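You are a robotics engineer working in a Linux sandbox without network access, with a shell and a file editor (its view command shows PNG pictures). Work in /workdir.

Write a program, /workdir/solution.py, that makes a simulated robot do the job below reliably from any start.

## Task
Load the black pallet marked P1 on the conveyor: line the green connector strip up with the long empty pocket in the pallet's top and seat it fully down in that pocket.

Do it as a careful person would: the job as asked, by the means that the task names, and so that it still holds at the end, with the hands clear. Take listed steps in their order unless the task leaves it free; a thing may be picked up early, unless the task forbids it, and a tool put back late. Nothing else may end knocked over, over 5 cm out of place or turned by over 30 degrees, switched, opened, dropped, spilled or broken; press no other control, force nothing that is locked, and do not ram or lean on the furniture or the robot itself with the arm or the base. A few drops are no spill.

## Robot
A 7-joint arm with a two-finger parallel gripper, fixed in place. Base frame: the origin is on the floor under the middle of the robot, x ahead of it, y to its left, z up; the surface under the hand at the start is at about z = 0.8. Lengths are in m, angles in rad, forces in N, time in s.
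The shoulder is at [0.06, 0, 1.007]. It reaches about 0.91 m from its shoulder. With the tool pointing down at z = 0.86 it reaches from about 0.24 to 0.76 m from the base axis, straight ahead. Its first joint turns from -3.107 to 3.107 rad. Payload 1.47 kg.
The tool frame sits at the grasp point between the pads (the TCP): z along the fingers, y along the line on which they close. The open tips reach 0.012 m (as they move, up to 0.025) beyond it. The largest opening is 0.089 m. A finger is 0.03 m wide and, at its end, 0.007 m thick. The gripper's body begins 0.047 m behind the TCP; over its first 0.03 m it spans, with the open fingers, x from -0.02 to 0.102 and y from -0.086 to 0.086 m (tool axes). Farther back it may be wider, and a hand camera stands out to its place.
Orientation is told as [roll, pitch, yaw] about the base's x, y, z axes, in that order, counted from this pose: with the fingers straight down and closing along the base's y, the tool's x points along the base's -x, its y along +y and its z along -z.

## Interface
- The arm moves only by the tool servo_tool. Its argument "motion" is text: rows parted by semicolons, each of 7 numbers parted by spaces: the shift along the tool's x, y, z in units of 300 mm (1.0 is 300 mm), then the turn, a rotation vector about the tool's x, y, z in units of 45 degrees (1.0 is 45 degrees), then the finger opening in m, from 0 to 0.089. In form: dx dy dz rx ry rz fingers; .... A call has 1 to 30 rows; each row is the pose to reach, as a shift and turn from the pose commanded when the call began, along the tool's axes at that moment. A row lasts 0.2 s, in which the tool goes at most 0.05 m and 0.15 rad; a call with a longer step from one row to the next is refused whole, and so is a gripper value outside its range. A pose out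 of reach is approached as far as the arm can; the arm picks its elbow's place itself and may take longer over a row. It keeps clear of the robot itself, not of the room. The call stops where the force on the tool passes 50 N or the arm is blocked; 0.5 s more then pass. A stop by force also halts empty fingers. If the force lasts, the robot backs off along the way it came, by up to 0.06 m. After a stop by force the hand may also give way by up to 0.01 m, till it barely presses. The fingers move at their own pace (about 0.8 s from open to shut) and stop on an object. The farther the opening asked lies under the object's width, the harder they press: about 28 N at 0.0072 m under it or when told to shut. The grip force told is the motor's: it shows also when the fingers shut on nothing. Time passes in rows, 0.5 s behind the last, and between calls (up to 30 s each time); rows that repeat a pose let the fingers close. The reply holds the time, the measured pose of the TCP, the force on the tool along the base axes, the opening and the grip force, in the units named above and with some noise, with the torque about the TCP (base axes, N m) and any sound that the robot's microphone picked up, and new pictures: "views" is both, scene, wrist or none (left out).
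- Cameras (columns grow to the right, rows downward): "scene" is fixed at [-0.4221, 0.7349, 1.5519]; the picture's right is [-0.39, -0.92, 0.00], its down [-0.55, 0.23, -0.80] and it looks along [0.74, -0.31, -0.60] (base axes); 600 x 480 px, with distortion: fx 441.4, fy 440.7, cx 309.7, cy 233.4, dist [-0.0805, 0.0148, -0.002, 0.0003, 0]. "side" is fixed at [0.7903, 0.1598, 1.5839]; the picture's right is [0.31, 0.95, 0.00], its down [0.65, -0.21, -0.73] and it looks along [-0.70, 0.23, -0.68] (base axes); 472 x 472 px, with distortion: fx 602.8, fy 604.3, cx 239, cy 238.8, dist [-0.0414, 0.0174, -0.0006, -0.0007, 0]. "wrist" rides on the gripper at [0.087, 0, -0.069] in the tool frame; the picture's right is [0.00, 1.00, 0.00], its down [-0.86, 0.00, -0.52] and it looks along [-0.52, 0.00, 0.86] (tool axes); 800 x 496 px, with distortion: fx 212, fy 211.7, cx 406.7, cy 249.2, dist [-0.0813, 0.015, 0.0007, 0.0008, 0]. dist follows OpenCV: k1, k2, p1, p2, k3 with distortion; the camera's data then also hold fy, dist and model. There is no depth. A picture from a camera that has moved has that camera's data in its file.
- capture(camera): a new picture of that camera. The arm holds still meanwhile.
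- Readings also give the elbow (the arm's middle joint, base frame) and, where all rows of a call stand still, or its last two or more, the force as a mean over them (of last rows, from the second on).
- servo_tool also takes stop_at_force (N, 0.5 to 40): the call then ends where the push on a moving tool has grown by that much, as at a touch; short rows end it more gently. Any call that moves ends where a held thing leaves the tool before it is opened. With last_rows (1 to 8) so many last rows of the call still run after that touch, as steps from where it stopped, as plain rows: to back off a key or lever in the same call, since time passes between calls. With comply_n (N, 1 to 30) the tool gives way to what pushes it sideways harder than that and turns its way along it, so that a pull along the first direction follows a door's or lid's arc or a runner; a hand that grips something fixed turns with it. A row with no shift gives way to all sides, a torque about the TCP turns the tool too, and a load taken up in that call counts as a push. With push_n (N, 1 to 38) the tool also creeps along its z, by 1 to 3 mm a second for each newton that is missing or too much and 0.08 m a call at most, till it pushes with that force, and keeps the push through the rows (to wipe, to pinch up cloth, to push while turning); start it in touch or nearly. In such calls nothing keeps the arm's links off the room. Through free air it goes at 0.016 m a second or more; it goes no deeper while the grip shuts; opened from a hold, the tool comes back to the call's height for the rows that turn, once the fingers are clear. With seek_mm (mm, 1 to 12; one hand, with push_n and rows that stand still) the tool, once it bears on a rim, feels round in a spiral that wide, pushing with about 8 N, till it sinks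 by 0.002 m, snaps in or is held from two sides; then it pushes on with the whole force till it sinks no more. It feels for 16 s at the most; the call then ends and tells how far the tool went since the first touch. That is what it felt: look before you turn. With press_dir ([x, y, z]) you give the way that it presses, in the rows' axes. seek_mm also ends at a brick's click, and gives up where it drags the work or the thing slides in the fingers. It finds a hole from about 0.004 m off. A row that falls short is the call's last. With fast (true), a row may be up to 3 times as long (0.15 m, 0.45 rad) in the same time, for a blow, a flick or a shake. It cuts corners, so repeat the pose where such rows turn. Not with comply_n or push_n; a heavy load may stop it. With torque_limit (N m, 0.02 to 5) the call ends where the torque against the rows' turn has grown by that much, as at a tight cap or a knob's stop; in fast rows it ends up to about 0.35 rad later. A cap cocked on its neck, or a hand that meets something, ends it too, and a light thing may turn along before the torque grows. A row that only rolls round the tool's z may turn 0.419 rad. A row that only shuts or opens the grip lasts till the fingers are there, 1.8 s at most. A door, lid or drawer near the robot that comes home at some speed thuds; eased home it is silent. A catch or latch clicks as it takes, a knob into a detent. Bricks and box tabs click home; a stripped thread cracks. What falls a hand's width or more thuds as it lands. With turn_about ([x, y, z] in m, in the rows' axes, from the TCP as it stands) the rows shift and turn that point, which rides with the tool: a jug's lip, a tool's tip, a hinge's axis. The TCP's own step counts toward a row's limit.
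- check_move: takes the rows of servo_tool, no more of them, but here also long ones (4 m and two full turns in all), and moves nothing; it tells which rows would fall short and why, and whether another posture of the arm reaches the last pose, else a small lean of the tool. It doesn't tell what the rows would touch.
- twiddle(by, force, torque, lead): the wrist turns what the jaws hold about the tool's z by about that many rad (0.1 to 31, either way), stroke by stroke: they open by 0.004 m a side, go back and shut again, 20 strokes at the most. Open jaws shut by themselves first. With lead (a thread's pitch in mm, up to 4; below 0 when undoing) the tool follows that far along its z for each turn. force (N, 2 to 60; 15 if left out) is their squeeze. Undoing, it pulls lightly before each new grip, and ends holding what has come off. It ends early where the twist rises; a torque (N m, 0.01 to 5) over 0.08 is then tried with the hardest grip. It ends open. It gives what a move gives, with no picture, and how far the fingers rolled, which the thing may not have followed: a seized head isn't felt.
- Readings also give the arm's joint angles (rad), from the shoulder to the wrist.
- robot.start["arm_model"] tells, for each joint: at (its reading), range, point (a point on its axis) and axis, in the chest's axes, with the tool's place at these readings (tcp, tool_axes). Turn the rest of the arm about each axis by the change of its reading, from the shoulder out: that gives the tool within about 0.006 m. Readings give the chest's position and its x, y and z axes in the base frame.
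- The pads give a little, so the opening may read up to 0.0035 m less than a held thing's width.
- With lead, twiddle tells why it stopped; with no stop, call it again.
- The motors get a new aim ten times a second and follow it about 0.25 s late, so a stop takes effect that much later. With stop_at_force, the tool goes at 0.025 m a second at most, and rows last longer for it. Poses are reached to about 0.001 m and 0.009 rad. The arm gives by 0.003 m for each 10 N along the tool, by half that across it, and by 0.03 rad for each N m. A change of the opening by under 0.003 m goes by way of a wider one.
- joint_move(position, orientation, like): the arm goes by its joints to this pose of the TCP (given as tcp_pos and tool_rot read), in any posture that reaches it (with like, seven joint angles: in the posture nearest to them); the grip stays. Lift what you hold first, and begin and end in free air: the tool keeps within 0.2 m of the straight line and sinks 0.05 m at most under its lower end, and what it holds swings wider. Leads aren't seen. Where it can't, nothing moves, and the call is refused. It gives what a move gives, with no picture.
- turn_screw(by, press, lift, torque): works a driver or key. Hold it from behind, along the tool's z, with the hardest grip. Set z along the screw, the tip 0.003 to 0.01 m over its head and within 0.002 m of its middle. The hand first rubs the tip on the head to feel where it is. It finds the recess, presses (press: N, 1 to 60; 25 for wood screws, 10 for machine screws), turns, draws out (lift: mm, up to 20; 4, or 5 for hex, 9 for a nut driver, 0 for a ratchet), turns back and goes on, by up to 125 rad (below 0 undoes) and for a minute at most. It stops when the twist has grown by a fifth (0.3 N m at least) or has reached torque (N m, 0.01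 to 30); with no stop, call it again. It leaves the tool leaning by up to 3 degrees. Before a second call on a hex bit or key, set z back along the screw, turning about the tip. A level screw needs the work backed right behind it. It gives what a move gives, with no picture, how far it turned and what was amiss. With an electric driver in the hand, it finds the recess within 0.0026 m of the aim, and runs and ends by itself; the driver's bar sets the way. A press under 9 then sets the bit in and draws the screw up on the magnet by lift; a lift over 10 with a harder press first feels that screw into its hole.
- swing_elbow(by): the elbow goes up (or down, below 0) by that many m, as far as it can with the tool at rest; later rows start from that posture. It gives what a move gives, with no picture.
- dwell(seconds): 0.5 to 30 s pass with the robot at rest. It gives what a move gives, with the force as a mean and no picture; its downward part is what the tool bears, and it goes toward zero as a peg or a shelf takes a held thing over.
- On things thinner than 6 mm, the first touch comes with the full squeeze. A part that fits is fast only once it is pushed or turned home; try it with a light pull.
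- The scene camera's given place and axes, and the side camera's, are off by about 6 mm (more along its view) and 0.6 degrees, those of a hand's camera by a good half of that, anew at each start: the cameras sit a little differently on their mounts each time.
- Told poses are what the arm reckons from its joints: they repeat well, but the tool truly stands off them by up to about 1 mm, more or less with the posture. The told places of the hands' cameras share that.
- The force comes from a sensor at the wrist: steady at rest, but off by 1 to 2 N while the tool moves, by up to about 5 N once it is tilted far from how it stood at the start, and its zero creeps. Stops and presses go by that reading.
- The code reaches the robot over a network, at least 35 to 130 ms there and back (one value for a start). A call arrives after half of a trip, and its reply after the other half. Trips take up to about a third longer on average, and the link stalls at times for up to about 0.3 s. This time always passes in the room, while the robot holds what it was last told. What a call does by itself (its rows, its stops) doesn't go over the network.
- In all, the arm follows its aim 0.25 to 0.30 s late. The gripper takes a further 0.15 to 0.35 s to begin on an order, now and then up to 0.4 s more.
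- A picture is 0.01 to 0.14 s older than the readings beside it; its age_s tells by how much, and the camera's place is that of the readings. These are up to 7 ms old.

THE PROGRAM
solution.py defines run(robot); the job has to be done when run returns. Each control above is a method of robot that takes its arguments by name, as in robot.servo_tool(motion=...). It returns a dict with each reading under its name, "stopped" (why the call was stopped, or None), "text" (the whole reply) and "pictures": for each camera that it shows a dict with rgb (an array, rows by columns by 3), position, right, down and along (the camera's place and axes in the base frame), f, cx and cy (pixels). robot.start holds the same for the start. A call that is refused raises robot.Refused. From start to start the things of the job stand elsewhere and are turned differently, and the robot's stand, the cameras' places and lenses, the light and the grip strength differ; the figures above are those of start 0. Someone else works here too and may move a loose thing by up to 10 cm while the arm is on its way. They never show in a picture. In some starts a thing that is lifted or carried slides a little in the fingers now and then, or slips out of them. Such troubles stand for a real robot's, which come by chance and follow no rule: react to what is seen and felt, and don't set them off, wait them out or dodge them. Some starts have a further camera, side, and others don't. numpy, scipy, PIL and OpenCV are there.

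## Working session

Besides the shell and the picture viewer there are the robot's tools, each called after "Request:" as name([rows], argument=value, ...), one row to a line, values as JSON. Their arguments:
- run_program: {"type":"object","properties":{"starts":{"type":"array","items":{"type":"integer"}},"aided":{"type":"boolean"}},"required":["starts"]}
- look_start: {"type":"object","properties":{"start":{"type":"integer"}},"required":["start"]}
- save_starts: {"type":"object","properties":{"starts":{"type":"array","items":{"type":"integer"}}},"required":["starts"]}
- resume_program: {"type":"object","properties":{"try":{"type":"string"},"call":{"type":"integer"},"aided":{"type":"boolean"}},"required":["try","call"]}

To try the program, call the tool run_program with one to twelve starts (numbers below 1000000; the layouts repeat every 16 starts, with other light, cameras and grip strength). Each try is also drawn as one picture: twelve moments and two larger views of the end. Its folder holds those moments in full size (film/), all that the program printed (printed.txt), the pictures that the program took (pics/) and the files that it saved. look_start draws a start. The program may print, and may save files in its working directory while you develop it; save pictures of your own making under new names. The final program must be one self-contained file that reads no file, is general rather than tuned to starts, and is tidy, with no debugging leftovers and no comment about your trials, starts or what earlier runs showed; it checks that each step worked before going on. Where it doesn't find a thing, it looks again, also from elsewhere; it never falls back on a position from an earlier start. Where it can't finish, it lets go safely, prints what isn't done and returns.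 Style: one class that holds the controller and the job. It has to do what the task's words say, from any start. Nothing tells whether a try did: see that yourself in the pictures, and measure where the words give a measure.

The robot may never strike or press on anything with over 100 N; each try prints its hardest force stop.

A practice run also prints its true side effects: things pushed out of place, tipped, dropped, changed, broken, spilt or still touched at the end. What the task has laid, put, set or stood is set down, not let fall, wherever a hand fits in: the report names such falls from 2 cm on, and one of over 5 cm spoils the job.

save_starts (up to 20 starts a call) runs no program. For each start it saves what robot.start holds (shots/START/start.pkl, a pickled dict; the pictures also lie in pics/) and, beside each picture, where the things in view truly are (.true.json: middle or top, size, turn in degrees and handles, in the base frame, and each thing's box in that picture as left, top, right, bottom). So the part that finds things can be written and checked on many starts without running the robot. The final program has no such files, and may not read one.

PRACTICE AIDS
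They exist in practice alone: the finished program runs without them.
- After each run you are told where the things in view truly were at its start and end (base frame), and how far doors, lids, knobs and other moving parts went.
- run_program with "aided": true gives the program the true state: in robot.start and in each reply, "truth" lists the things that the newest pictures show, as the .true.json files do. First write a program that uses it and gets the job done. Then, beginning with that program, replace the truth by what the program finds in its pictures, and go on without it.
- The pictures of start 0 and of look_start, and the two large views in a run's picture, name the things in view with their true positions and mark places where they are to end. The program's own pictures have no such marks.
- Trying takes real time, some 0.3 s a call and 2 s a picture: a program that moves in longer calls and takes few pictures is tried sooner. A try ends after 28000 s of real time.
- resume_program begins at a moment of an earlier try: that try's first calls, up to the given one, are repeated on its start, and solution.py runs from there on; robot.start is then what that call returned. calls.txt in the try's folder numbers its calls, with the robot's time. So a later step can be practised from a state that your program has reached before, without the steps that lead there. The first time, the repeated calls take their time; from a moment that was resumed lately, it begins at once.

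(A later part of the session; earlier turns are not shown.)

Request:
run_program(starts=[0,1,2,10,13,15], aided=true)

```text
start 0: the program ran to its end; ended at 43 s after 39 calls; force stops 0; side effects: none; picture: runs/004_start0/film.png
truly, at the start (base frame, m): connector strip middle [0.054, 0.659, 0.807], turned -63.0 degrees; P1 pocket top [0.444, 0.386, 0.98], turned 45.0 degrees; left end switch plunger middle [0.289, 0.242, 0.954], slid to -0.0 (shut 0.0, open 0.004); press lever middle [0.602, 0.084, 1.114], turned to -0.0 degrees (shut 0.0, open 100.0); workpiece pallet middle [0.434, 0.386, 0.959], turned 45.0 degrees; press ram middle [0.598, 0.032, 0.995], slid to 0.0 (shut 0.0, open 0.052)
truly, at the end (base frame, m): connector strip middle [0.444, 0.386, 0.987], turned -135.0 degrees; P1 pocket top [0.444, 0.386, 0.98], turned 45.0 degrees; left end switch plunger middle [0.289, 0.242, 0.954], slid to -0.0 (shut 0.0, open 0.004); workpiece pallet middle [0.434, 0.386, 0.959], turned 45.0 degrees; press lever middle [0.602, 0.084, 1.114], turned to -0.0 degrees (shut 0.0, open 100.0); press ram middle [0.598, 0.032, 0.995], slid to 0.0 (shut 0.0, open 0.052)
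truly, parts that move: left end switch plunger slides from 0 (shut) to 4 (open) mm: -0 at the start, -0 to -0 on the way, -0 at the end; press lever turns from 0 (shut) to 100 (open) degrees: -0 at the start, -0 to -0 on the way, -0 at the end; press ram slides from 0 (shut) to 52 (open) mm: 0 at the start, 0 to 0 on the way, 0 at the end; tester lid turns from 0 (shut) to 100 (open) degrees: -0 at the start, -0 to -0 on the way, -0 at the end; test button slides from 0 (shut) to 4 (open) mm: -0 at the start, -0 to -0 on the way, -0 at the end
and [0.0014 0.0003 0.0217]
go [-0.05  0.    1.04] err [ 1.7  0.4 -2.5] [-0.005  0.     0.003] cl 0.019 st 0.581 j [0.461, 0.059, 0.333, 1.772, -0.014, 1.314, 0.009] F [0.1, 0.0, -0.4] w 0.03 28.0 t 31.2 elb [-0.48 -0.01  1.3 ]
  snap h1 [0.411, 0.352, 1.016] -135.0 1 [1.008, 1.023] in hand [ 0.0012 -0.0001  0.0215]
go [-1.200e-03 -2.000e-04  1.021e+00] err [-0.3  0.3 -0.2] [ 0.003  0.    -0.005] cl 0.019 st 0.535 j [0.494, 0.237, 0.339, 1.606, -0.084, 1.312, 0.065] F [0.0, 0.1, -0.4] w 0.03 27.8 t 32.5 elb [-0.43 -0.02  1.28]
  snap h2 [0.444, 0.386, 0.998] -136.0 0 [0.991, 1.006] in hand [0.0012 0.0001 0.0228]
go [-1.2000e-03  2.0000e-04  1.0148e+00] err [ 0.3 -0.4  0.2] [-0.005  0.004  0.003] cl 0.025 st 0.532 j [0.49, 0.239, 0.339, 1.618, -0.077, 1.302, 0.051] F [0.0, 0.0, 0.4] w 0.03 27.7 t 33.3 elb [-0.43 -0.02  1.28]
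  snap h3 [0.444, 0.386, 0.992] -135.0 1 [0.984, 1.0] in hand [ 0.0014 -0.0002  0.023 ]
go [-1.300e-03 -3.000e-04  1.015e+00] err [-0.2  0.1 -0.2] [ 0.003 -0.     0.003] cl 0.025 st 0.532 j [0.492, 0.236, 0.339, 1.623, -0.084, 1.297, 0.056] F [0.0, 0.0, -0.4] w 0.03 28.0 t 34.2 elb [-0.43 -0.02  1.28]
STOP stopped in row 9: the force on the tool changed by as much as was asked; the commanded pose now lies on the row's line, as far along as the tool got
go [-1.30e-03 -3.00e-04  9.98e-01] err [ 0.   0.1 12.7] [ 0.002 -0.002  0.003] cl 0.023 st 0.532 j [0.492, 0.237, 0.339, 1.634, -0.084, 1.283, 0.056] F [0.2, -0.1, 0.5] w 0.03 28.3 t 36.5 elb [-0.43 -0.02  1.28]
  snap h4 [0.444, 0.386, 0.987] -135.0 0 [0.98, 0.995] in hand [ 0.0012 -0.0003  0.0237]
grip 0.042 0.042 0.1 [0.1, 0.0, 0.0] 38.2
  snap r0 [0.444, 0.386, 0.987] -135.0 0 [0.98, 0.995] in hand [ 0.0012 -0.0003  0.0237]
go [-0.04  0.    1.04] err [-0.2 -1.4 -0.9] [ 0.003 -0.003  0.003] cl -0.001 st 0.545 j [0.464, 0.084, 0.339, 1.742, -0.031, 1.318, 0.021] F [-0.2, -0.1, 0.1] w 0.042 0.1 t 39.2 elb [-0.47 -0.01  1.29]
  snap r1 [0.444, 0.386, 0.987] -135.0 0 [0.98, 0.995] in hand [ 0.041  -0.0009  0.0522]
go [-0.03   0.035  1.04 ] err [-0.   2.   1.1] [-0.004 -0.    -0.003] cl 0.019 st 0.521 j [0.546, 0.134, 0.337, 1.676, -0.044, 1.337, 0.906] F [0.0, 0.2, -0.2] w 0.042 0.1 t 41.3 elb [-0.45 -0.01  1.29]
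  snap r2 [0.444, 0.386, 0.987] -135.0 0 [0.98, 0.995] in hand [0.0461 0.0049 0.0541]
go [-0.15 -0.    1.1 ] err [ 1.2 -1.6  0.4] [0.    0.004 0.005] cl 0.033 st 0.512 j [0.504, -0.284, 0.234, 1.943, 0.066, 1.48, -0.068] F [0.0, 0.2, 0.3] w 0.042 0.0 t 43.4 elb [-0.57  0.02  1.3 ]

start 1: the program ran to its end; ended at 53 s after 41 calls; force stops 0; side effects: none; picture: runs/004_start1/film.png
truly, at the start (base frame, m): connector strip middle [0.163, 0.752, 0.807], turned -10.0 degrees; P1 pocket top [0.374, 0.528, 0.98], turned 45.0 degrees; press lever middle [0.531, 0.225, 1.114], turned to -0.0 degrees (shut 0.0, open 100.0); press ram middle [0.527, 0.173, 0.995], slid to 0.0 (shut 0.0, open 0.052)
truly, at the end (base frame, m): connector strip middle [0.374, 0.528, 0.987], turned -135.0 degrees; P1 pocket top [0.374, 0.528, 0.98], turned 45.0 degrees; left end switch plunger middle [0.218, 0.383, 0.954], slid to -0.0 (shut 0.0, open 0.004); workpiece pallet middle [0.364, 0.527, 0.959], turned 45.0 degrees; press lever middle [0.531, 0.225, 1.114], turned to -0.0 degrees (shut 0.0, open 100.0); press ram middle [0.527, 0.173, 0.995], slid to 0.0 (shut 0.0, open 0.052)
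truly, parts that move: press lever turns from 0 (shut) to 100 (open) degrees: -0 at the start, -0 to -0 on the way, -0 at the end; press ram slides from 0 (shut) to 52 (open) mm: 0 at the start, 0 to 0 on the way, 0 at the end; tester lid turns from 0 (shut) to 100 (open) degrees: -0 at the start, -0 to -0 on the way, -0 at the end; left end switch plunger slides from 0 (shut) to 4 (open) mm: -0 at the start, -0 to -0 on the way, -0 at the end; test button slides from 0 (shut) to 4 (open) mm: -0 at the start, -0 to -0 on the way, -0 at the end
]
go [-0.05  0.    1.04] err [ 0.9  0.7 -0.8] [0.    0.003 0.005] cl 0.019 st 0.630 j [0.904, 0.319, 0.187, 1.429, -0.059, 1.401, 0.302] F [-0.3, 0.4, -0.4] w 0.0312 24.7 t 40.5 elb [-0.46 -0.12  1.27]
  snap h1 [0.339, 0.494, 1.016] -135.0 13 [1.005, 1.026] in hand [ 0.0002 -0.0008  0.0232]
go [-1.0000e-04 -8.0000e-04  1.0227e+00] err [-0.5  0.1  0.7] [ 0.    -0.005 -0.004] cl 0.017 st 0.599 j [0.915, 0.506, 0.176, 1.203, -0.087, 1.435, 0.298] F [-0.3, 0.4, 0.1] w 0.0312 24.2 t 41.9 elb [-0.41 -0.12  1.24]
  snap h2 [0.374, 0.528, 0.999] -135.0 13 [0.988, 1.009] in hand [ 0.0003 -0.0004  0.0244]
go [-4.0000e-04 -4.0000e-04  1.0164e+00] err [ 0.2 -0.3 -0.2] [-0.002  0.004  0.005] cl 0.024 st 0.596 j [0.913, 0.513, 0.178, 1.211, -0.086, 1.428, 0.29] F [0.0, 0.1, -0.3] w 0.0312 25.0 t 42.8 elb [-0.41 -0.12  1.24]
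  snap h3 [0.374, 0.528, 0.992] -135.0 13 [0.982, 1.003] in hand [ 0.0006 -0.0007  0.0242]
go [-5.0000e-04 -8.0000e-04  1.0162e+00] err [-0.1  0.  -0.2] [-0.002  0.005 -0.004] cl 0.024 st 0.596 j [0.913, 0.513, 0.176, 1.211, -0.086, 1.428, 0.298] F [-0.2, 0.0, -0.4] w 0.0312 25.0 t 43.7 elb [-0.41 -0.12  1.24]
STOP stopped in row 6: the force on the tool changed by as much as was asked; the commanded pose now lies on the row's line, as far along as the tool got
go [-5.000e-04 -8.000e-04  9.992e-01] err [ 0.1  0.4 15.2] [ 0.     0.    -0.004] cl 0.025 st 0.596 j [0.913, 0.51, 0.176, 1.222, -0.087, 1.415, 0.3] F [-0.3, 0.0, 0.5] w 0.0312 25.4 t 45.5 elb [-0.41 -0.12  1.24]
  snap h4 [0.374, 0.528, 0.99] -135.0 13 [0.98, 1.001] in hand [ 0.0001 -0.0006  0.0244]
grip 0.042 0.042 0.1 [-0.4, 0.1, 0.0] 47.0
  snap r0 [0.374, 0.528, 0.987] -135.0 0 [0.98, 0.995] in hand [ 0.0001 -0.0006  0.0273]
go [-0.04  0.    1.04] err [ 0.1 -0.5 -0.7] [-0.    -0.002  0.003] cl -0.003 st 0.609 j [0.902, 0.349, 0.192, 1.389, -0.066, 1.407, 0.304] F [-0.1, -0.3, -0.1] w 0.042 0.0 t 48.5 elb [-0.45 -0.12  1.26]
  snap r1 [0.374, 0.528, 0.987] -135.0 0 [0.98, 0.995] in hand [ 0.0402 -0.0003  0.0524]
go [-0.03   0.035  1.04 ] err [0.3 0.3 0.8] [-0.002 -0.    -0.003] cl 0.019 st 0.590 j [1.026, 0.431, 0.108, 1.26, -0.045, 1.45, 1.148] F [-0.6, 0.2, -0.2] w 0.042 0.2 t 50.6 elb [-0.43 -0.11  1.25]
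  snap r2 [0.374, 0.528, 0.987] -135.0 0 [0.98, 0.995] in hand [0.0458 0.0031 0.0538]
go [-0.15  0.    1.1 ] err [-0.4 -0.4 -0.7] [ 0.002  0.005 -0.002] cl 0.034 st 0.579 j [0.932, -0.019, 0.18, 1.682, 0.003, 1.484, 0.328] F [0.2, 0.4, -0.4] w 0.042 0.1 t 52.8 elb [-0.55 -0.13  1.3 ]

start 2: the program ran to its end; ended at 54 s after 47 calls; force stops 0; side effects: none; picture: runs/004_start2/film.png
truly, at the start (base frame, m): connector strip middle [0.629, 0.047, 0.807], turned -100.0 degrees; P1 pocket top [0.588, -0.341, 0.98], turned 0.0 degrees; left end switch plunger middle [0.375, -0.333, 0.954], slid to -0.0 (shut 0.0, open 0.004)
truly, at the end (base frame, m): connector strip middle [0.588, -0.342, 0.987], turned 180.0 degrees; P1 pocket top [0.587, -0.341, 0.98], turned 0.0 degrees; left end switch plunger middle [0.375, -0.333, 0.954], slid to -0.0 (shut 0.0, open 0.004); workpiece pallet middle [0.58, -0.334, 0.959], turned 0.0 degrees; press lever middle [0.485, -0.666, 1.114], turned to -0.0 degrees (shut 0.0, open 100.0); press ram middle [0.445, -0.7, 0.995], slid to 0.0 (shut 0.0, open 0.052)
truly, parts that move: left end switch plunger slides from 0 (shut) to 4 (open) mm: -0 at the start, -0 to -0 on the way, -0 at the end; press lever turns from 0 (shut) to 100 (open) degrees: -0 at the start, -0 to -0 on the way, -0 at the end; press ram slides from 0 (shut) to 52 (open) mm: 0 at the start, 0 to 0 on the way, 0 at the end; tester lid turns from 0 (shut) to 100 (open) degrees: -0 at the start, -0 to -0 on the way, -0 at the end; test button slides from 0 (shut) to 4 (open) mm: -0 at the start, -0 to -0 on the way, -0 at the end
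 [0.0001 0.0001 0.0216]
go [-0.05  0.    1.04] err [0.6 0.2 1. ] [0.007 0.002 0.004] cl 0.019 st 0.583 j [1.724, -0.812, -1.74, 1.262, -0.808, 1.663, -0.19] F [0.0, -0.2, -0.3] w 0.0299 28.2 t 41.4 elb [-0.44  0.13  1.2 ]
  snap h1 [0.539, -0.342, 1.019] 180.0 0 [1.011, 1.026] in hand [0.0004 0.001  0.022 ]
go [-4.0000e-04  1.2000e-03  1.0215e+00] err [0.4 0.8 0. ] [-0.007 -0.    -0.006] cl 0.018 st 0.610 j [1.96, -0.909, -1.85, 1.037, -0.864, 1.698, -0.19] F [0.2, 0.1, -0.7] w 0.0299 28.1 t 42.6 elb [-0.39  0.14  1.18]
  snap h2 [0.588, -0.339, 0.999] 180.0 1 [0.991, 1.006] in hand [0.     0.0002 0.0225]
go [0.     0.     1.0145] err [ 0.2 -0.1  0.4] [0.002 0.001 0.006] cl 0.025 st 0.608 j [1.951, -0.913, -1.85, 1.058, -0.874, 1.682, -0.195] F [0.0, 0.1, -0.3] w 0.0299 28.0 t 43.7 elb [-0.39  0.14  1.18]
  snap h3 [0.588, -0.341, 0.992] -180.0 0 [0.984, 0.999] in hand [-0.0002 -0.0001  0.0229]
go [ 2.0000e-04 -1.0000e-04  1.0149e+00] err [ 0.  -0.2 -0.5] [0.002 0.001 0.006] cl 0.025 st 0.609 j [1.951, -0.915, -1.852, 1.056, -0.874, 1.682, -0.195] F [-0.1, 0.0, -0.6] w 0.0299 27.7 t 44.5 elb [-0.39  0.14  1.17]
STOP stopped in row 9: the force on the tool changed by as much as was asked; the commanded pose now lies on the row's line, as far along as the tool got
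go [ 2.000e-04 -1.000e-04  9.979e-01] err [-0.1 -0.3 12.2] [ 0.003 -0.005 -0.004] cl 0.023 st 0.608 j [1.932, -0.913, -1.845, 1.087, -0.874, 1.66, -0.178] F [0.1, 0.4, 0.8] w 0.0299 28.3 t 46.9 elb [-0.4   0.13  1.18]
  snap h4 [0.588, -0.342, 0.988] 180.0 0 [0.98, 0.995] in hand [-0.0002  0.0005  0.0221]
grip 0.042 0.042 0.1 [0.2, 0.1, 0.1] 48.3
  snap r0 [0.588, -0.342, 0.987] 180.0 0 [0.98, 0.995] in hand [-0.0002  0.0005  0.023 ]
go [-0.04  0.    1.04] err [-0.2  0.6  0.5] [0.002 0.002 0.004] cl -0.000 st 0.618 j [1.773, -0.829, -1.761, 1.211, -0.819, 1.681, -0.192] F [0.0, 0.3, -0.1] w 0.042 0.0 t 49.5 elb [-0.43  0.13  1.2 ]
  snap r1 [0.588, -0.342, 0.987] 180.0 0 [0.98, 0.995] in hand [0.0403 0.0016 0.0534]
go [-0.03   0.035  1.04 ] err [ 0.4 -0.6 -0.2] [-0.004  0.005 -0.001] cl 0.018 st 0.589 j [1.803, -0.733, -1.85, 1.281, -0.693, 1.607, 0.635] F [0.0, 0.2, -0.1] w 0.042 0.1 t 51.6 elb [-0.43  0.15  1.22]
  snap r2 [0.588, -0.342, 0.987] 180.0 0 [0.98, 0.995] in hand [0.0463 0.0036 0.0526]
go [-0.15  0.    1.1 ] err [-0.7  1.3  0.4] [ 0.005 -0.004  0.002] cl 0.034 st 0.576 j [1.272, -0.695, -1.438, 1.485, -0.7, 1.717, -0.253] F [-0.1, 0.1, -0.3] w 0.042 0.0 t 53.7 elb [-0.53  0.15  1.24]

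start 10: the program ran to its end; ended at 52 s after 41 calls; force stops 0; side effects: none; picture: runs/004_start10/film.png
truly, at the start (base frame, m): connector strip middle [-0.006, 0.795, 0.807], turned 138.0 degrees; P1 pocket top [0.48, 0.422, 0.98], turned 45.0 degrees; press lever middle [0.637, 0.12, 1.114], turned to -0.0 degrees (shut 0.0, open 100.0)
truly, at the end (base frame, m): connector strip middle [0.48, 0.422, 0.987], turned 45.0 degrees; P1 pocket top [0.48, 0.422, 0.98], turned 45.0 degrees; left end switch plunger middle [0.324, 0.277, 0.954], slid to -0.0 (shut 0.0, open 0.004); workpiece pallet middle [0.47, 0.421, 0.959], turned 45.0 degrees; press lever middle [0.637, 0.12, 1.114], turned to -0.0 degrees (shut 0.0, open 100.0); press ram middle [0.633, 0.067, 0.995], slid to 0.0 (shut 0.0, open 0.052)
truly, parts that move: press lever turns from 0 (shut) to 100 (open) degrees: -0 at the start, -0 to -0 on the way, -0 at the end; press ram slides from 0 (shut) to 52 (open) mm: 0 at the start, 0 to 0 on the way, 0 at the end; tester lid turns from 0 (shut) to 100 (open) degrees: -0 at the start, -0 to -0 on the way, -0 at the end; left end switch plunger slides from 0 (shut) to 4 (open) mm: -0 at the start, -0 to -0 on the way, -0 at the end; test button slides from 0 (shut) to 4 (open) mm: -0 at the start, -0 to -0 on the way, -0 at the end
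     0.0261]
go [-0.05  0.    1.04] err [-0.6  0.1 -1. ] [-0.004 -0.003  0.002] cl 0.061 st 0.575 j [2.145, -0.524, -1.229, 2.196, -0.899, 0.646, 0.623] F [0.0, -0.2, -0.4] w 0.03 28.1 t 39.3 elb [-0.57 -0.14  1.27]
  snap h1 [0.454, 0.396, 1.015] 45.0 0 [1.008, 1.023] in hand [-0.0027  0.0006  0.0275]
go [-1.3600e-02  5.0000e-04  1.0235e+00] err [ 1.5 -0.3  1. ] [ 0.008 -0.    -0.001] cl 0.045 st 0.416 j [2.396, -0.433, -1.501, 2.091, -0.846, 0.579, 0.59] F [0.1, -0.5, -0.4] w 0.03 27.6 t 40.6 elb [-0.54 -0.12  1.28]
  snap h2 [0.481, 0.421, 1.001] 45.0 0 [0.994, 1.009] in hand [-0.003   0.0004  0.0266]
go [-1.2800e-02  6.0000e-04  1.0155e+00] err [-0.5  0.  -1. ] [-0.004  0.004  0.   ] cl 0.037 st 0.414 j [2.417, -0.436, -1.532, 2.105, -0.853, 0.553, 0.592] F [-0.1, -0.8, -0.2] w 0.03 27.6 t 41.5 elb [-0.54 -0.12  1.27]
  snap h3 [0.48, 0.423, 0.991] 45.0 0 [0.983, 0.999] in hand [-0.002   0.0004  0.0272]
go [-1.3900e-02  3.0000e-04  1.0155e+00] err [-0.5 -0.3 -0.2] [-0.006 -0.003 -0.001] cl 0.037 st 0.413 j [2.4, -0.436, -1.518, 2.115, -0.857, 0.543, 0.595] F [0.0, -0.3, -0.7] w 0.03 27.9 t 42.4 elb [-0.54 -0.12  1.27]
STOP stopped in row 6: the force on the tool changed by as much as was asked; the commanded pose now lies on the row's line, as far along as the tool got
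go [-1.390e-02  3.000e-04  9.985e-01] err [ 0.1 -0.5 15.4] [-0.005 -0.003  0.   ] cl 0.020 st 0.411 j [2.405, -0.433, -1.527, 2.117, -0.859, 0.538, 0.597] F [-0.2, -0.9, 0.9] w 0.03 27.3 t 44.1 elb [-0.54 -0.12  1.27]
  snap h4 [0.48, 0.422, 0.99] 45.0 0 [0.983, 0.998] in hand [-0.0022 -0.      0.0277]
grip 0.042 0.042 0.0 [0.2, -0.5, 0.0] 45.6
  snap r0 [0.48, 0.422, 0.987] 45.0 0 [0.98, 0.995] in hand [-0.004  -0.      0.0301]
go [-0.04  0.    1.04] err [-0.4  0.5 -0.4] [ 0.     0.    -0.002] cl 0.020 st 0.555 j [3.009, -0.583, -1.855, 1.466, -0.559, 1.504, 0.36] F [-0.6, 0.1, -0.2] w 0.042 0.1 t 47.5 elb [-0.45 -0.11  1.24]
  snap r1 [0.48, 0.422, 0.987] 45.0 0 [0.98, 0.995] in hand [0.04   0.0006 0.0526]
go [-0.03   0.035  1.04 ] err [ 4.4 -5.7  0.1] [ 0.002 -0.005  0.105] cl 0.019 st 0.565 j [3.061, -0.803, -1.642, 1.389, -0.81, 1.646, 1.22] F [0.4, -0.3, -0.2] w 0.042 0.0 t 49.6 elb [-0.42 -0.13  1.21]
  snap r2 [0.48, 0.422, 0.987] 45.0 0 [0.98, 0.995] in hand [0.0414 0.0015 0.0533]
go [-0.15  0.    1.1 ] err [-0.1  0.1  0.5] [-0.002 -0.004  0.004] cl 0.032 st 0.551 j [2.58, -0.853, -1.127, 1.717, -0.775, 1.792, 0.628] F [0.1, 0.0, -0.3] w 0.042 0.0 t 51.5 elb [-0.5  -0.19  1.22]

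start 13: the program crashed; ended at 44 s after 31 calls; force stops 0; side effects: none; picture: runs/004_start13/film.png
truly, at the start (base frame, m): connector strip middle [0.571, 0.431, 0.807], turned -24.0 degrees; P1 pocket top [0.538, 0.109, 0.98], turned 0.0 degrees; left end switch plunger middle [0.325, 0.117, 0.954], slid to -0.0 (shut 0.0, open 0.004)
truly, at the end (base frame, m): connector strip middle [0.482, 0.212, 0.807], turned 179.0 degrees; P1 pocket top [0.538, 0.109, 0.98], turned 0.0 degrees; left end switch plunger middle [0.325, 0.117, 0.954], slid to -0.0 (shut 0.0, open 0.004); workpiece pallet middle [0.53, 0.116, 0.959], turned 0.0 degrees
truly, parts that move: left end switch plunger slides from 0 (shut) to 4 (open) mm: -0 at the start, -0 to -0 on the way, -0 at the end; press lever turns from 0 (shut) to 100 (open) degrees: -0 at the start, -0 to -0 on the way, -0 at the end; press ram slides from 0 (shut) to 52 (open) mm: 0 at the start, 0 to 0 on the way, 0 at the end; tester lid turns from 0 (shut) to 100 (open) degrees: -0 at the start, -0 to -0 on the way, -0 at the end; test button slides from 0 (shut) to 4 (open) mm: -0 at the start, -0 to -0 on the way, -0 at the end
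0.0477 0.0 t 21.0 elb [-0.43 -0.07  1.3 ]
  snap s0 [0.571, 0.431, 0.807] -24.0 0 [0.8, 0.815] in hand [ 0.1536 -0.1028  0.2411]
grasp [156.  -5.   0.] 0
go [0.0264 0.325  0.8902] err [ 0.2 -0.8 -0.2] [-0.002 -0.    -0.002] cl 0.020 st 0.601 j [0.565, 0.745, 0.264, 1.222, -0.281, 1.175, -1.855] F [-0.1, -0.1, -0.3] w 0.0477 0.0 t 28.0 elb [-0.29  0.03  1.19]
  snap s1 [0.571, 0.431, 0.807] -24.0 0 [0.8, 0.815] in hand [0.0005 0.0008 0.0833]
go [0.0291 0.3237 0.8554] err [-0.4  0.3 -0.2] [-0.004 -0.001 -0.   ] cl 0.017 st 0.589 j [0.562, 0.784, 0.258, 1.257, -0.295, 1.103, -1.845] F [-0.4, -0.2, -0.8] w 0.0477 0.1 t 29.0 elb [-0.28  0.03  1.18]
  snap s2 [0.571, 0.431, 0.807] -24.0 0 [0.8, 0.815] in hand [-0.0006  0.0001  0.0484]
go [0.0311 0.3228 0.8305] err [0.9 0.6 0.3] [ 0.003  0.006 -0.   ] cl 0.015 st 0.589 j [0.56, 0.812, 0.251, 1.283, -0.309, 1.042, -1.838] F [-0.2, 0.0, 0.0] w 0.0477 0.0 t 30.7 elb [-0.27  0.03  1.17]
  snap s3 [0.571, 0.431, 0.807] -24.0 0 [0.8, 0.815] in hand [ 0.0007 -0.0009  0.0238]
grip 0 0.03 28.4 [-0.1, 0.2, 0.1] 32.5
go [0.0264 0.325  0.8902] err [-0.3 -0.1  0.5] [ 0.002 -0.009 -0.002] cl 0.015 st 0.594 j [0.557, 0.747, 0.276, 1.218, -0.281, 1.176, -1.855] F [-0.3, -0.2, -0.8] w 0.03 28.0 t 33.9 elb [-0.29  0.03  1.19]
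  snap h0 [0.565, 0.434, 0.867] -24.0 1 [0.859, 0.875] in hand [0.0011 0.0004 0.0237]
STOP stopped in row 12: the held thing left the tool; the commanded pose is now the measured one
go [-0.05  0.    1.04] err [-0.1 -0.2 -0.4] [ 0.002 -0.005  0.002] cl 0.013 st 0.590 j [0.529, -0.063, -0.279, 1.885, 0.0, 1.398, 0.248] F [0.0, 0.1, 0.1] w 0.0 16.0 t 41.9 elb [-0.44 -0.11  1.3 ]
  snap h1 [0.482, 0.212, 0.807] 179.0 0 [0.8, 0.815] in hand [ 0.0133 -0.1037  0.2321]
LOST
go [-0.12  0.22  1.05] err [-0.8  0.2 -0.4] [0.004 0.003 0.002] cl 0.024 st 0.502 j [0.735, 0.024, 0.009, 1.773, 0.0, 1.347, 0.742] F [-0.2, 0.2, 0.1] w 0.048 0.1 t 44.0 elb [-0.43 -0.07  1.3 ]
  snap lost [0.482, 0.212, 0.807] 179.0 0 [0.8, 0.815] in hand [0.0653 0.1163 0.2429]
Traceback (most recent call last):
  File "solution.py", line 156, in run
    try: j.run()
         ~~~~~^^
  File "solution.py", line 121, in run
    p, R = s.plan_grasp(c, np.radians(S['yaw']))
    ^^^^
TypeError: cannot unpack non-iterable NoneType object

start 15: the program crashed; ended at 29 s after 18 calls; force stops 0; side effects: none; picture: runs/004_start15/film.png
truly, at the start (base frame, m): connector strip middle [0.164, 0.443, 0.807], turned 128.0 degrees; P1 pocket top [0.445, 0.528, 0.98], turned 45.0 degrees; press lever middle [0.602, 0.225, 1.114], turned to -0.0 degrees (shut 0.0, open 100.0)
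truly, at the end (base frame, m): connector strip middle [0.22, 0.397, 0.807], turned 129.0 degrees; P1 pocket top [0.445, 0.528, 0.98], turned 45.0 degrees; workpiece pallet middle [0.434, 0.527, 0.959], turned 45.0 degrees
truly, parts that move: press lever turns from 0 (shut) to 100 (open) degrees: -0 at the start, -0 to -0 on the way, -0 at the end; press ram slides from 0 (shut) to 52 (open) mm: 0 at the start, 0 to 0 on the way, 0 at the end; tester lid turns from 0 (shut) to 100 (open) degrees: -0 at the start, -0 to -0 on the way, -0 at the end; left end switch plunger slides from 0 (shut) to 4 (open) mm: -0 at the start, -0 to -0 on the way, -0 at the end; test button slides from 0 (shut) to 4 (open) mm: -0 at the start, -0 to -0 on the way, -0 at the end
0 0 [0.8, 0.815] in hand [-0.2194 -0.1398  0.2225]
go [-0.03  -0.035  1.03 ] err [ 0.1  0.5 -1.1] [ 0.    -0.002 -0.001] cl 0.025 st 0.607 j [0.686, 0.552, 0.323, 1.134, -0.168, 1.478, -0.606] F [-0.3, 0.2, -0.1] w 0.0887 0.0 t 11.4 elb [-0.45 -0.1   1.23]
  snap p2 [0.164, 0.443, 0.807] 128.0 0 [0.8, 0.815] in hand [-0.036  -0.2851  0.2218]
go [-0.03   0.035  1.03 ] err [-0.6 -0.3  0.8] [-0.003 -0.002 -0.001] cl 0.022 st 0.617 j [0.944, 0.588, 0.098, 1.047, -0.054, 1.503, 1.045] F [-0.2, 0.0, 0.0] w 0.0887 0.0 t 15.0 elb [-0.44 -0.06  1.22]
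  snap p3 [0.164, 0.443, 0.807] 128.0 0 [0.8, 0.815] in hand [-0.2334  0.0925  0.2231]
go [-0.03  0.    1.02] err [ 0.3 -0.5 -0.3] [-0.003  0.003  0.   ] cl 0.024 st 0.608 j [0.85, 0.19, 0.124, 1.819, -0.154, 0.698, 0.278] F [0.2, 0.2, -0.1] w 0.0887 0.0 t 17.9 elb [-0.54 -0.09  1.29]
  snap p4 [0.164, 0.443, 0.807] 128.0 0 [0.8, 0.815] in hand [-0.2981 -0.1389  0.0934]
go [-0.12  0.22  1.05] err [ 0.6  0.8 -0.2] [-0.002 -0.002 -0.002] cl 0.040 st 0.613 j [1.176, 0.548, 0.255, 1.072, -0.131, 1.534, 0.616] F [0.0, 0.2, 0.1] w 0.0481 0.1 t 21.5 elb [-0.47 -0.01  1.23]
  snap s0 [0.164, 0.443, 0.807] 128.0 0 [0.8, 0.815] in hand [-0.1401  0.0823  0.2424]
grasp [ 83. -15.   0.] 0
go [-0.2562  0.16    0.8898] err [-0.2 -1.2  0.8] [-0.004  0.007  0.002] cl 0.039 st 0.612 j [1.005, 0.251, 0.489, 1.963, -0.319, 1.18, -0.586] F [0.1, -0.1, 0.5] w 0.0481 0.1 t 26.4 elb [-0.54 -0.05  1.28]
  snap s1 [0.164, 0.443, 0.807] 128.0 0 [0.8, 0.815] in hand [0.0022 0.0012 0.0861]
go [-0.2573  0.1511  0.856 ] err [0.  0.6 0.1] [ 0.002 -0.004 -0.001] cl 0.022 st 0.443 j [1.038, 0.276, 0.429, 2.033, -0.335, 1.07, -0.574] F [-0.1, -0.1, 0.4] w 0.0481 0.1 t 27.4 elb [-0.53 -0.05  1.28]
  snap s2 [0.212, 0.404, 0.807] 129.0 0 [0.8, 0.815] in hand [-0.0583  0.0134  0.0662]
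go [-0.2562  0.16    0.9898] err [ 0.  -0.1 -0.3] [ 0.002  0.    -0.   ] cl 0.039 st 0.497 j [1.028, 0.145, 0.471, 1.798, -0.246, 1.415, -0.672] F [-0.4, 0.1, 0.2] w 0.0481 0.0 t 29.0 elb [-0.57 -0.06  1.29]
Traceback (most recent call last):
  File "solution.py", line 156, in run
    try: j.run()
         ~~~~~^^
  File "solution.py", line 121, in run
    p, R = s.plan_grasp(c, np.radians(S['yaw']))
    ^^^^
TypeError: cannot unpack non-iterable NoneType object
```

```bash
cd /workdir; for s in 1 2 10; do echo == $s; cut -c1-230 runs/004_start$s/printed.txt | sed -n 11,32p; done; cat runs/004_start13/calls.txt | cut -c1-150 | tail -12;  cat runs/004_start15/calls.txt | cut -c1-150 | tail -8
```

```text
== 1
go [-0.12  0.22  1.05] err [0.7 0.1 1.9] [-0.002 -0.    -0.005] cl 0.040 st 0.602 j [1.215, 0.494, 0.349, 1.161, -0.162, 1.513, 0.754] F [-0.1, -0.6, 0.4] w 0.048 0.2 t 19.6 elb [-0.44 -0.06  1.24]
  snap s0 [0.163, 0.752, 0.807] -10.0 0 [0.8, 0.815] in hand [ 0.1282 -0.0882  0.2451]
grasp [125.   0. -15.] 0
go [-0.0085  0.2952  0.8867] err [-1.6 -0.2 -1. ] [ 0.    -0.001  0.003] cl 0.056 st 0.614 j [1.117, 0.92, 0.572, 1.098, -0.55, 0.993, -1.286] F [-0.7, 0.8, 0.3] w 0.048 0.0 t 25.7 elb [-0.36 -0.04  1.15]
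  snap s1 [0.163, 0.752, 0.807] -10.0 0 [0.8, 0.815] in hand [-0.0017  0.001   0.0817]
go [-0.0011  0.3004  0.8528] err [0.3 1.1 2.3] [ 0.001 -0.001  0.005] cl 0.049 st 0.613 j [1.141, 1.0, 0.552, 1.04, -0.565, 0.965, -1.292] F [-0.6, 0.5, 0.1] w 0.048 0.1 t 27.4 elb [-0.35 -0.03  1.13]
  snap s2 [0.163, 0.752, 0.807] -10.0 0 [0.8, 0.815] in hand [ 0.     -0.0014  0.0494]
go [0.0042 0.3041 0.8287] err [0.4 0.5 1.7] [ 0.002  0.001 -0.005] cl 0.043 st 0.617 j [1.159, 1.054, 0.532, 1.005, -0.576, 0.939, -1.285] F [-0.6, -0.5, 3.2] w 0.048 0.6 t 29.4 elb [-0.35 -0.02  1.11]
  snap s3 [0.163, 0.752, 0.807] -10.0 0 [0.8, 0.815] in hand [ 0.0003 -0.0008  0.024 ]
grip 0 0.0319 25.0 [-0.4, -0.4, 3.3] 31.2
go [-0.0085  0.2952  0.8867] err [ 0.1 -1.1 -2.6] [-0.002  0.001 -0.003] cl 0.053 st 0.618 j [1.117, 0.918, 0.565, 1.103, -0.545, 0.99, -1.281] F [-0.5, 0.3, -0.6] w 0.0319 24.4 t 32.6 elb [-0.36 -0.04  1.15]
  snap h0 [0.16, 0.735, 0.862] -10.0 0 [0.855, 0.87] in hand [ 0.0003 -0.0004  0.0228]
go [-0.05  0.    1.04] err [ 0.9  0.7 -0.8] [0.    0.003 0.005] cl 0.019 st 0.630 j [0.904, 0.319, 0.187, 1.429, -0.059, 1.401, 0.302] F [-0.3, 0.4, -0.4] w 0.0312 24.7 t 40.5 elb [-0.46 -0.12  1.27]
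  snap h1 [0.339, 0.494, 1.016] -135.0 13 [1.005, 1.026] in hand [ 0.0002 -0.0008  0.0232]
go [-1.0000e-04 -8.0000e-04  1.0227e+00] err [-0.5  0.1  0.7] [ 0.    -0.005 -0.004] cl 0.017 st 0.599 j [0.915, 0.506, 0.176, 1.203, -0.087, 1.435, 0.298] F [-0.3, 0.4, 0.1] w 0.0312 24.2 t 41.9 elb [-0.41 -0.12  1.24]
  snap h2 [0.374, 0.528, 0.999] -135.0 13 [0.988, 1.009] in hand [ 0.0003 -0.0004  0.0244]
go [-4.0000e-04 -4.0000e-04  1.0164e+00] err [ 0.2 -0.3 -0.2] [-0.002  0.004  0.005] cl 0.024 st 0.596 j [0.913, 0.513, 0.178, 1.211, -0.086, 1.428, 0.29] F [0.0, 0.1, -0.3] w 0.0312 25.0 t 42.8 elb [-0.41 -0.12  1.24]
  snap h3 [0.374, 0.528, 0.992] -135.0 13 [0.982, 1.003] in hand [ 0.0006 -0.0007  0.0242]
go [-5.0000e-04 -8.0000e-04  1.0162e+00] err [-0.1  0.  -0.2] [-0.002  0.005 -0.004] cl 0.024 st 0.596 j [0.913, 0.513, 0.176, 1.211, -0.086, 1.428, 0.298] F [-0.2, 0.0, -0.4] w 0.0312 25.0 t 43.7 elb [-0.41 -0.12  1.24]
STOP stopped in row 6: the force on the tool changed by as much as was asked; the commanded pose now lies on the row's line, as far along as the tool got
go [-5.000e-04 -8.000e-04  9.992e-01] err [ 0.1  0.4 15.2] [ 0.     0.    -0.004] cl 0.025 st 0.596 j [0.913, 0.51, 0.176, 1.222, -0.087, 1.415, 0.3] F [-0.3, 0.0, 0.5] w 0.0312 25.4 t 45.5 elb [-0.41 -0.12  1.24]
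  snap h4 [0.374, 0.528, 0.99] -135.0 13 [0.98, 1.001] in hand [ 0.0001 -0.0006  0.0244]
== 2
go [-0.12  0.22  1.05] err [ 0.1 -0.8  0.3] [ 0.002  0.003 -0.002] cl 0.040 st 0.574 j [1.271, -0.733, -1.138, 1.946, -0.654, 1.566, 0.267] F [0.2, 0.0, -0.3] w 0.0479 0.0 t 19.2 elb [-0.54  0.16  1.24]
  snap s0 [0.629, 0.047, 0.807] -100.0 0 [0.8, 0.815] in hand [ 0.1614 -0.1695  0.2425]
grasp [ 80.  10. -15.] 0
go [0.0173 0.378  0.8875] err [ 0.3  0.9 -0.3] [-0.006 -0.001  0.003] cl 0.026 st 0.443 j [1.89, -1.051, -1.587, 2.063, -1.225, 1.031, -0.585] F [0.1, 0.1, 0.1] w 0.0479 0.1 t 23.5 elb [-0.4   0.12  1.15]
  snap s1 [0.629, 0.047, 0.807] -100.0 0 [0.8, 0.815] in hand [-0.0012  0.0002  0.084 ]
go [0.0272 0.3822 0.8542] err [-0.7 -0.5 -0.6] [ 0.004  0.004 -0.004] cl 0.016 st 0.417 j [1.944, -1.072, -1.679, 2.053, -1.299, 0.969, -0.543] F [0.1, -0.1, 0.2] w 0.0479 0.1 t 24.5 elb [-0.38  0.12  1.14]
  snap s2 [0.592, -0.009, 0.807] -100.0 0 [0.8, 0.815] in hand [-0.0601 -0.0225  0.0321]
go [0.0173 0.378  0.9175] err [ 0.4 -0.7  1. ] [ 0.002 -0.002  0.002] cl 0.026 st 0.421 j [1.866, -1.031, -1.518, 2.042, -1.175, 1.08, -0.606] F [0.1, 0.3, 0.2] w 0.0479 0.0 t 25.6 elb [-0.4   0.12  1.16]
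grasp [80.  0.  0.] 0
go [0.004  0.332  0.8895] err [ 0.2  0.3 -0.9] [-0.001 -0.002  0.001] cl 0.024 st 0.483 j [2.016, -0.993, -1.644, 1.829, -1.018, 1.372, -0.773] F [0.2, 0.3, -0.2] w 0.0479 0.0 t 27.9 elb [-0.37  0.14  1.16]
  snap s1 [0.586, -0.018, 0.807] -100.0 0 [0.8, 0.815] in hand [-0.0104 -0.0044  0.0816]
grasp [80.  0.  0.] 0
go [-0.002   0.323   0.8895] err [0.1 0.8 0.7] [-0.001 -0.002  0.001] cl 0.030 st 0.478 j [1.977, -0.983, -1.632, 1.854, -1.011, 1.367, -0.787] F [0.2, 0.0, -0.2] w 0.0479 0.2 t 30.0 elb [-0.38  0.14  1.17]
  snap s1 [0.586, -0.018, 0.807] -100.0 0 [0.8, 0.815] in hand [-0.001   0.0001  0.0832]
go [-0.002   0.323   0.8545] err [-1.1  0.3 -0.2] [-0.001  0.     0.001] cl 0.030 st 0.460 j [1.988, -1.014, -1.695, 1.892, -1.063, 1.302, -0.766] F [0.0, 0.0, -0.2] w 0.0479 0.1 t 30.8 elb [-0.38  0.13  1.16]
  snap s2 [0.586, -0.018, 0.807] -100.0 0 [0.8, 0.815] in hand [-0.0001  0.0012  0.0473]
go [-0.002   0.323   0.8295] err [ 0.9 -1.  -0.2] [0.    0.002 0.002] cl 0.030 st 0.458 j [2.005, -1.04, -1.744, 1.902, -1.103, 1.262, -0.752] F [0.4, 0.3, 0.0] w 0.0479 0.1 t 32.7 elb [-0.37  0.13  1.15]
  snap s3 [0.586, -0.018, 0.807] -100.0 0 [0.8, 0.815] in hand [ 0.0009 -0.0011  0.0223]
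grip 0 0.0299 28.4 [0.0, 0.1, 0.0] 34.4
go [-0.002   0.323   0.8895] err [-0.2 -0.1  0.1] [ 0.002  0.    -0.004] cl 0.041 st 0.469 j [1.974, -0.97, -1.641, 1.861, -1.004, 1.353, -0.785] F [0.0, 0.0, -0.4] w 0.0299 27.2 t 35.8 elb [-0.38  0.14  1.17]
  snap h0 [0.586, -0.018, 0.868] -100.0 0 [0.86, 0.875] in hand [0.0001 0.0001 0.0216]
go [-0.05  0.    1.04] err [0.6 0.2 1. ] [0.007 0.002 0.004] cl 0.019 st 0.583 j [1.724, -0.812, -1.74, 1.262, -0.808, 1.663, -0.19] F [0.0, -0.2, -0.3] w 0.0299 28.2 t 41.4 elb [-0.44  0.13  1.2 ]
== 10
go [-0.12  0.22  1.05] err [-0.2  0.9  0.6] [-0.002 -0.002 -0.002] cl 0.040 st 0.535 j [0.883, 0.168, 0.375, 1.609, -0.063, 1.374, 0.482] F [0.6, -0.2, -0.5] w 0.0477 0.0 t 19.8 elb [-0.5   0.03  1.29]
  snap s0 [-0.006, 0.795, 0.807] 138.0 0 [0.8, 0.815] in hand [ 0.0384 -0.3862  0.2445]
grasp [93. 35.  0.] 0
go [-0.0774  0.5596  0.8813] err [-0.7 -1.3 -0.5] [-0.003 -0.002  0.004] cl 0.103 st 0.606 j [1.162, 0.967, 0.583, 1.166, 0.044, 0.728, -1.011] F [0.2, 0.6, 0.0] w 0.0477 0.1 t 25.6 elb [-0.36  0.12  1.14]
  snap s1 [-0.006, 0.795, 0.807] 138.0 0 [0.8, 0.815] in hand [-0.003   0.0016  0.0881]
go [-0.0784  0.5796  0.8526] err [0.9 0.8 1.6] [-0.003 -0.    -0.002] cl 0.104 st 0.613 j [1.227, 1.065, 0.559, 1.052, 0.023, 0.728, -0.991] F [0.1, 0.2, 0.2] w 0.0477 0.1 t 27.3 elb [-0.36  0.14  1.11]
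  snap s2 [-0.006, 0.795, 0.807] 138.0 0 [0.8, 0.815] in hand [-0.0042 -0.001   0.0547]
go [-0.0792  0.5939  0.8321] err [-0.6 -1.  -0.9] [ 0.003 -0.     0.002] cl 0.103 st 0.622 j [1.269, 1.131, 0.546, 0.993, 0.01, 0.709, -0.988] F [0.1, 0.3, 0.5] w 0.0477 0.0 t 30.0 elb [-0.36  0.16  1.09]
  snap s3 [-0.006, 0.795, 0.807] 138.0 0 [0.8, 0.815] in hand [-0.0027  0.0011  0.0277]
grip 0 0.03 27.6 [0.2, 0.4, 0.4] 31.7
go [-0.0774  0.5596  0.8813] err [-1.1 -0.5 -0.4] [-0.002  0.004 -0.003] cl 0.112 st 0.622 j [1.168, 0.97, 0.581, 1.155, 0.035, 0.735, -0.995] F [0.2, 0.4, 0.0] w 0.03 27.4 t 33.3 elb [-0.36  0.12  1.14]
  snap h0 [0.019, 0.771, 0.858] 138.0 0 [0.85, 0.865] in hand [-0.0026  0.      0.0261]
go [-0.05  0.    1.04] err [-0.6  0.1 -1. ] [-0.004 -0.003  0.002] cl 0.061 st 0.575 j [2.145, -0.524, -1.229, 2.196, -0.899, 0.646, 0.623] F [0.0, -0.2, -0.4] w 0.03 28.1 t 39.3 elb [-0.57 -0.14  1.27]
  snap h1 [0.454, 0.396, 1.015] 45.0 0 [1.008, 1.023] in hand [-0.0027  0.0006  0.0275]
go [-1.3600e-02  5.0000e-04  1.0235e+00] err [ 1.5 -0.3  1. ] [ 0.008 -0.    -0.001] cl 0.045 st 0.416 j [2.396, -0.433, -1.501, 2.091, -0.846, 0.579, 0.59] F [0.1, -0.5, -0.4] w 0.03 27.6 t 40.6 elb [-0.54 -0.12  1.28]
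  snap h2 [0.481, 0.421, 1.001] 45.0 0 [0.994, 1.009] in hand [-0.003   0.0004  0.0266]
go [-1.2800e-02  6.0000e-04  1.0155e+00] err [-0.5  0.  -1. ] [-0.004  0.004  0.   ] cl 0.037 st 0.414 j [2.417, -0.436, -1.532, 2.105, -0.853, 0.553, 0.592] F [-0.1, -0.8, -0.2] w 0.03 27.6 t 41.5 elb [-0.54 -0.12  1.27]
  snap h3 [0.48, 0.423, 0.991] 45.0 0 [0.983, 0.999] in hand [-0.002   0.0004  0.0272]
go [-1.3900e-02  3.0000e-04  1.0155e+00] err [-0.5 -0.3 -0.2] [-0.006 -0.003 -0.001] cl 0.037 st 0.413 j [2.4, -0.436, -1.518, 2.115, -0.857, 0.543, 0.595] F [0.0, -0.3, -0.7] w 0.03 27.9 t 42.4 elb [-0.54 -0.12  1.27]
STOP stopped in row 6: the force on the tool changed by as much as was asked; the commanded pose now lies on the row's line, as far along as the tool got
go [-1.390e-02  3.000e-04  9.985e-01] err [ 0.1 -0.5 15.4] [-0.005 -0.003  0.   ] cl 0.020 st 0.411 j [2.405, -0.433, -1.527, 2.117, -0.859, 0.538, 0.597] F [-0.2, -0.9, 0.9] w 0.03 27.3 t 44.1 elb [-0.54 -0.12  1.27]
  snap h4 [0.48, 0.422, 0.99] 45.0 0 [0.983, 0.998] in hand [-0.0022 -0.      0.0277]
20 30.7 s capture
21 30.8 s capture
22 32.5 s servo_tool
23 33.9 s servo_tool
24 33.9 s capture
25 38.5 s servo_tool
26 41.9 s servo_tool
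27 42.0 s capture
28 44.0 s servo_tool
29 44.0 s capture
30 44.1 s capture
31 44.2 s capture
11 18.1 s capture
12 21.5 s servo_tool
13 21.7 s capture
14 26.4 s servo_tool
15 26.5 s capture
16 27.4 s servo_tool
17 27.5 s capture
18 29.0 s servo_tool
```

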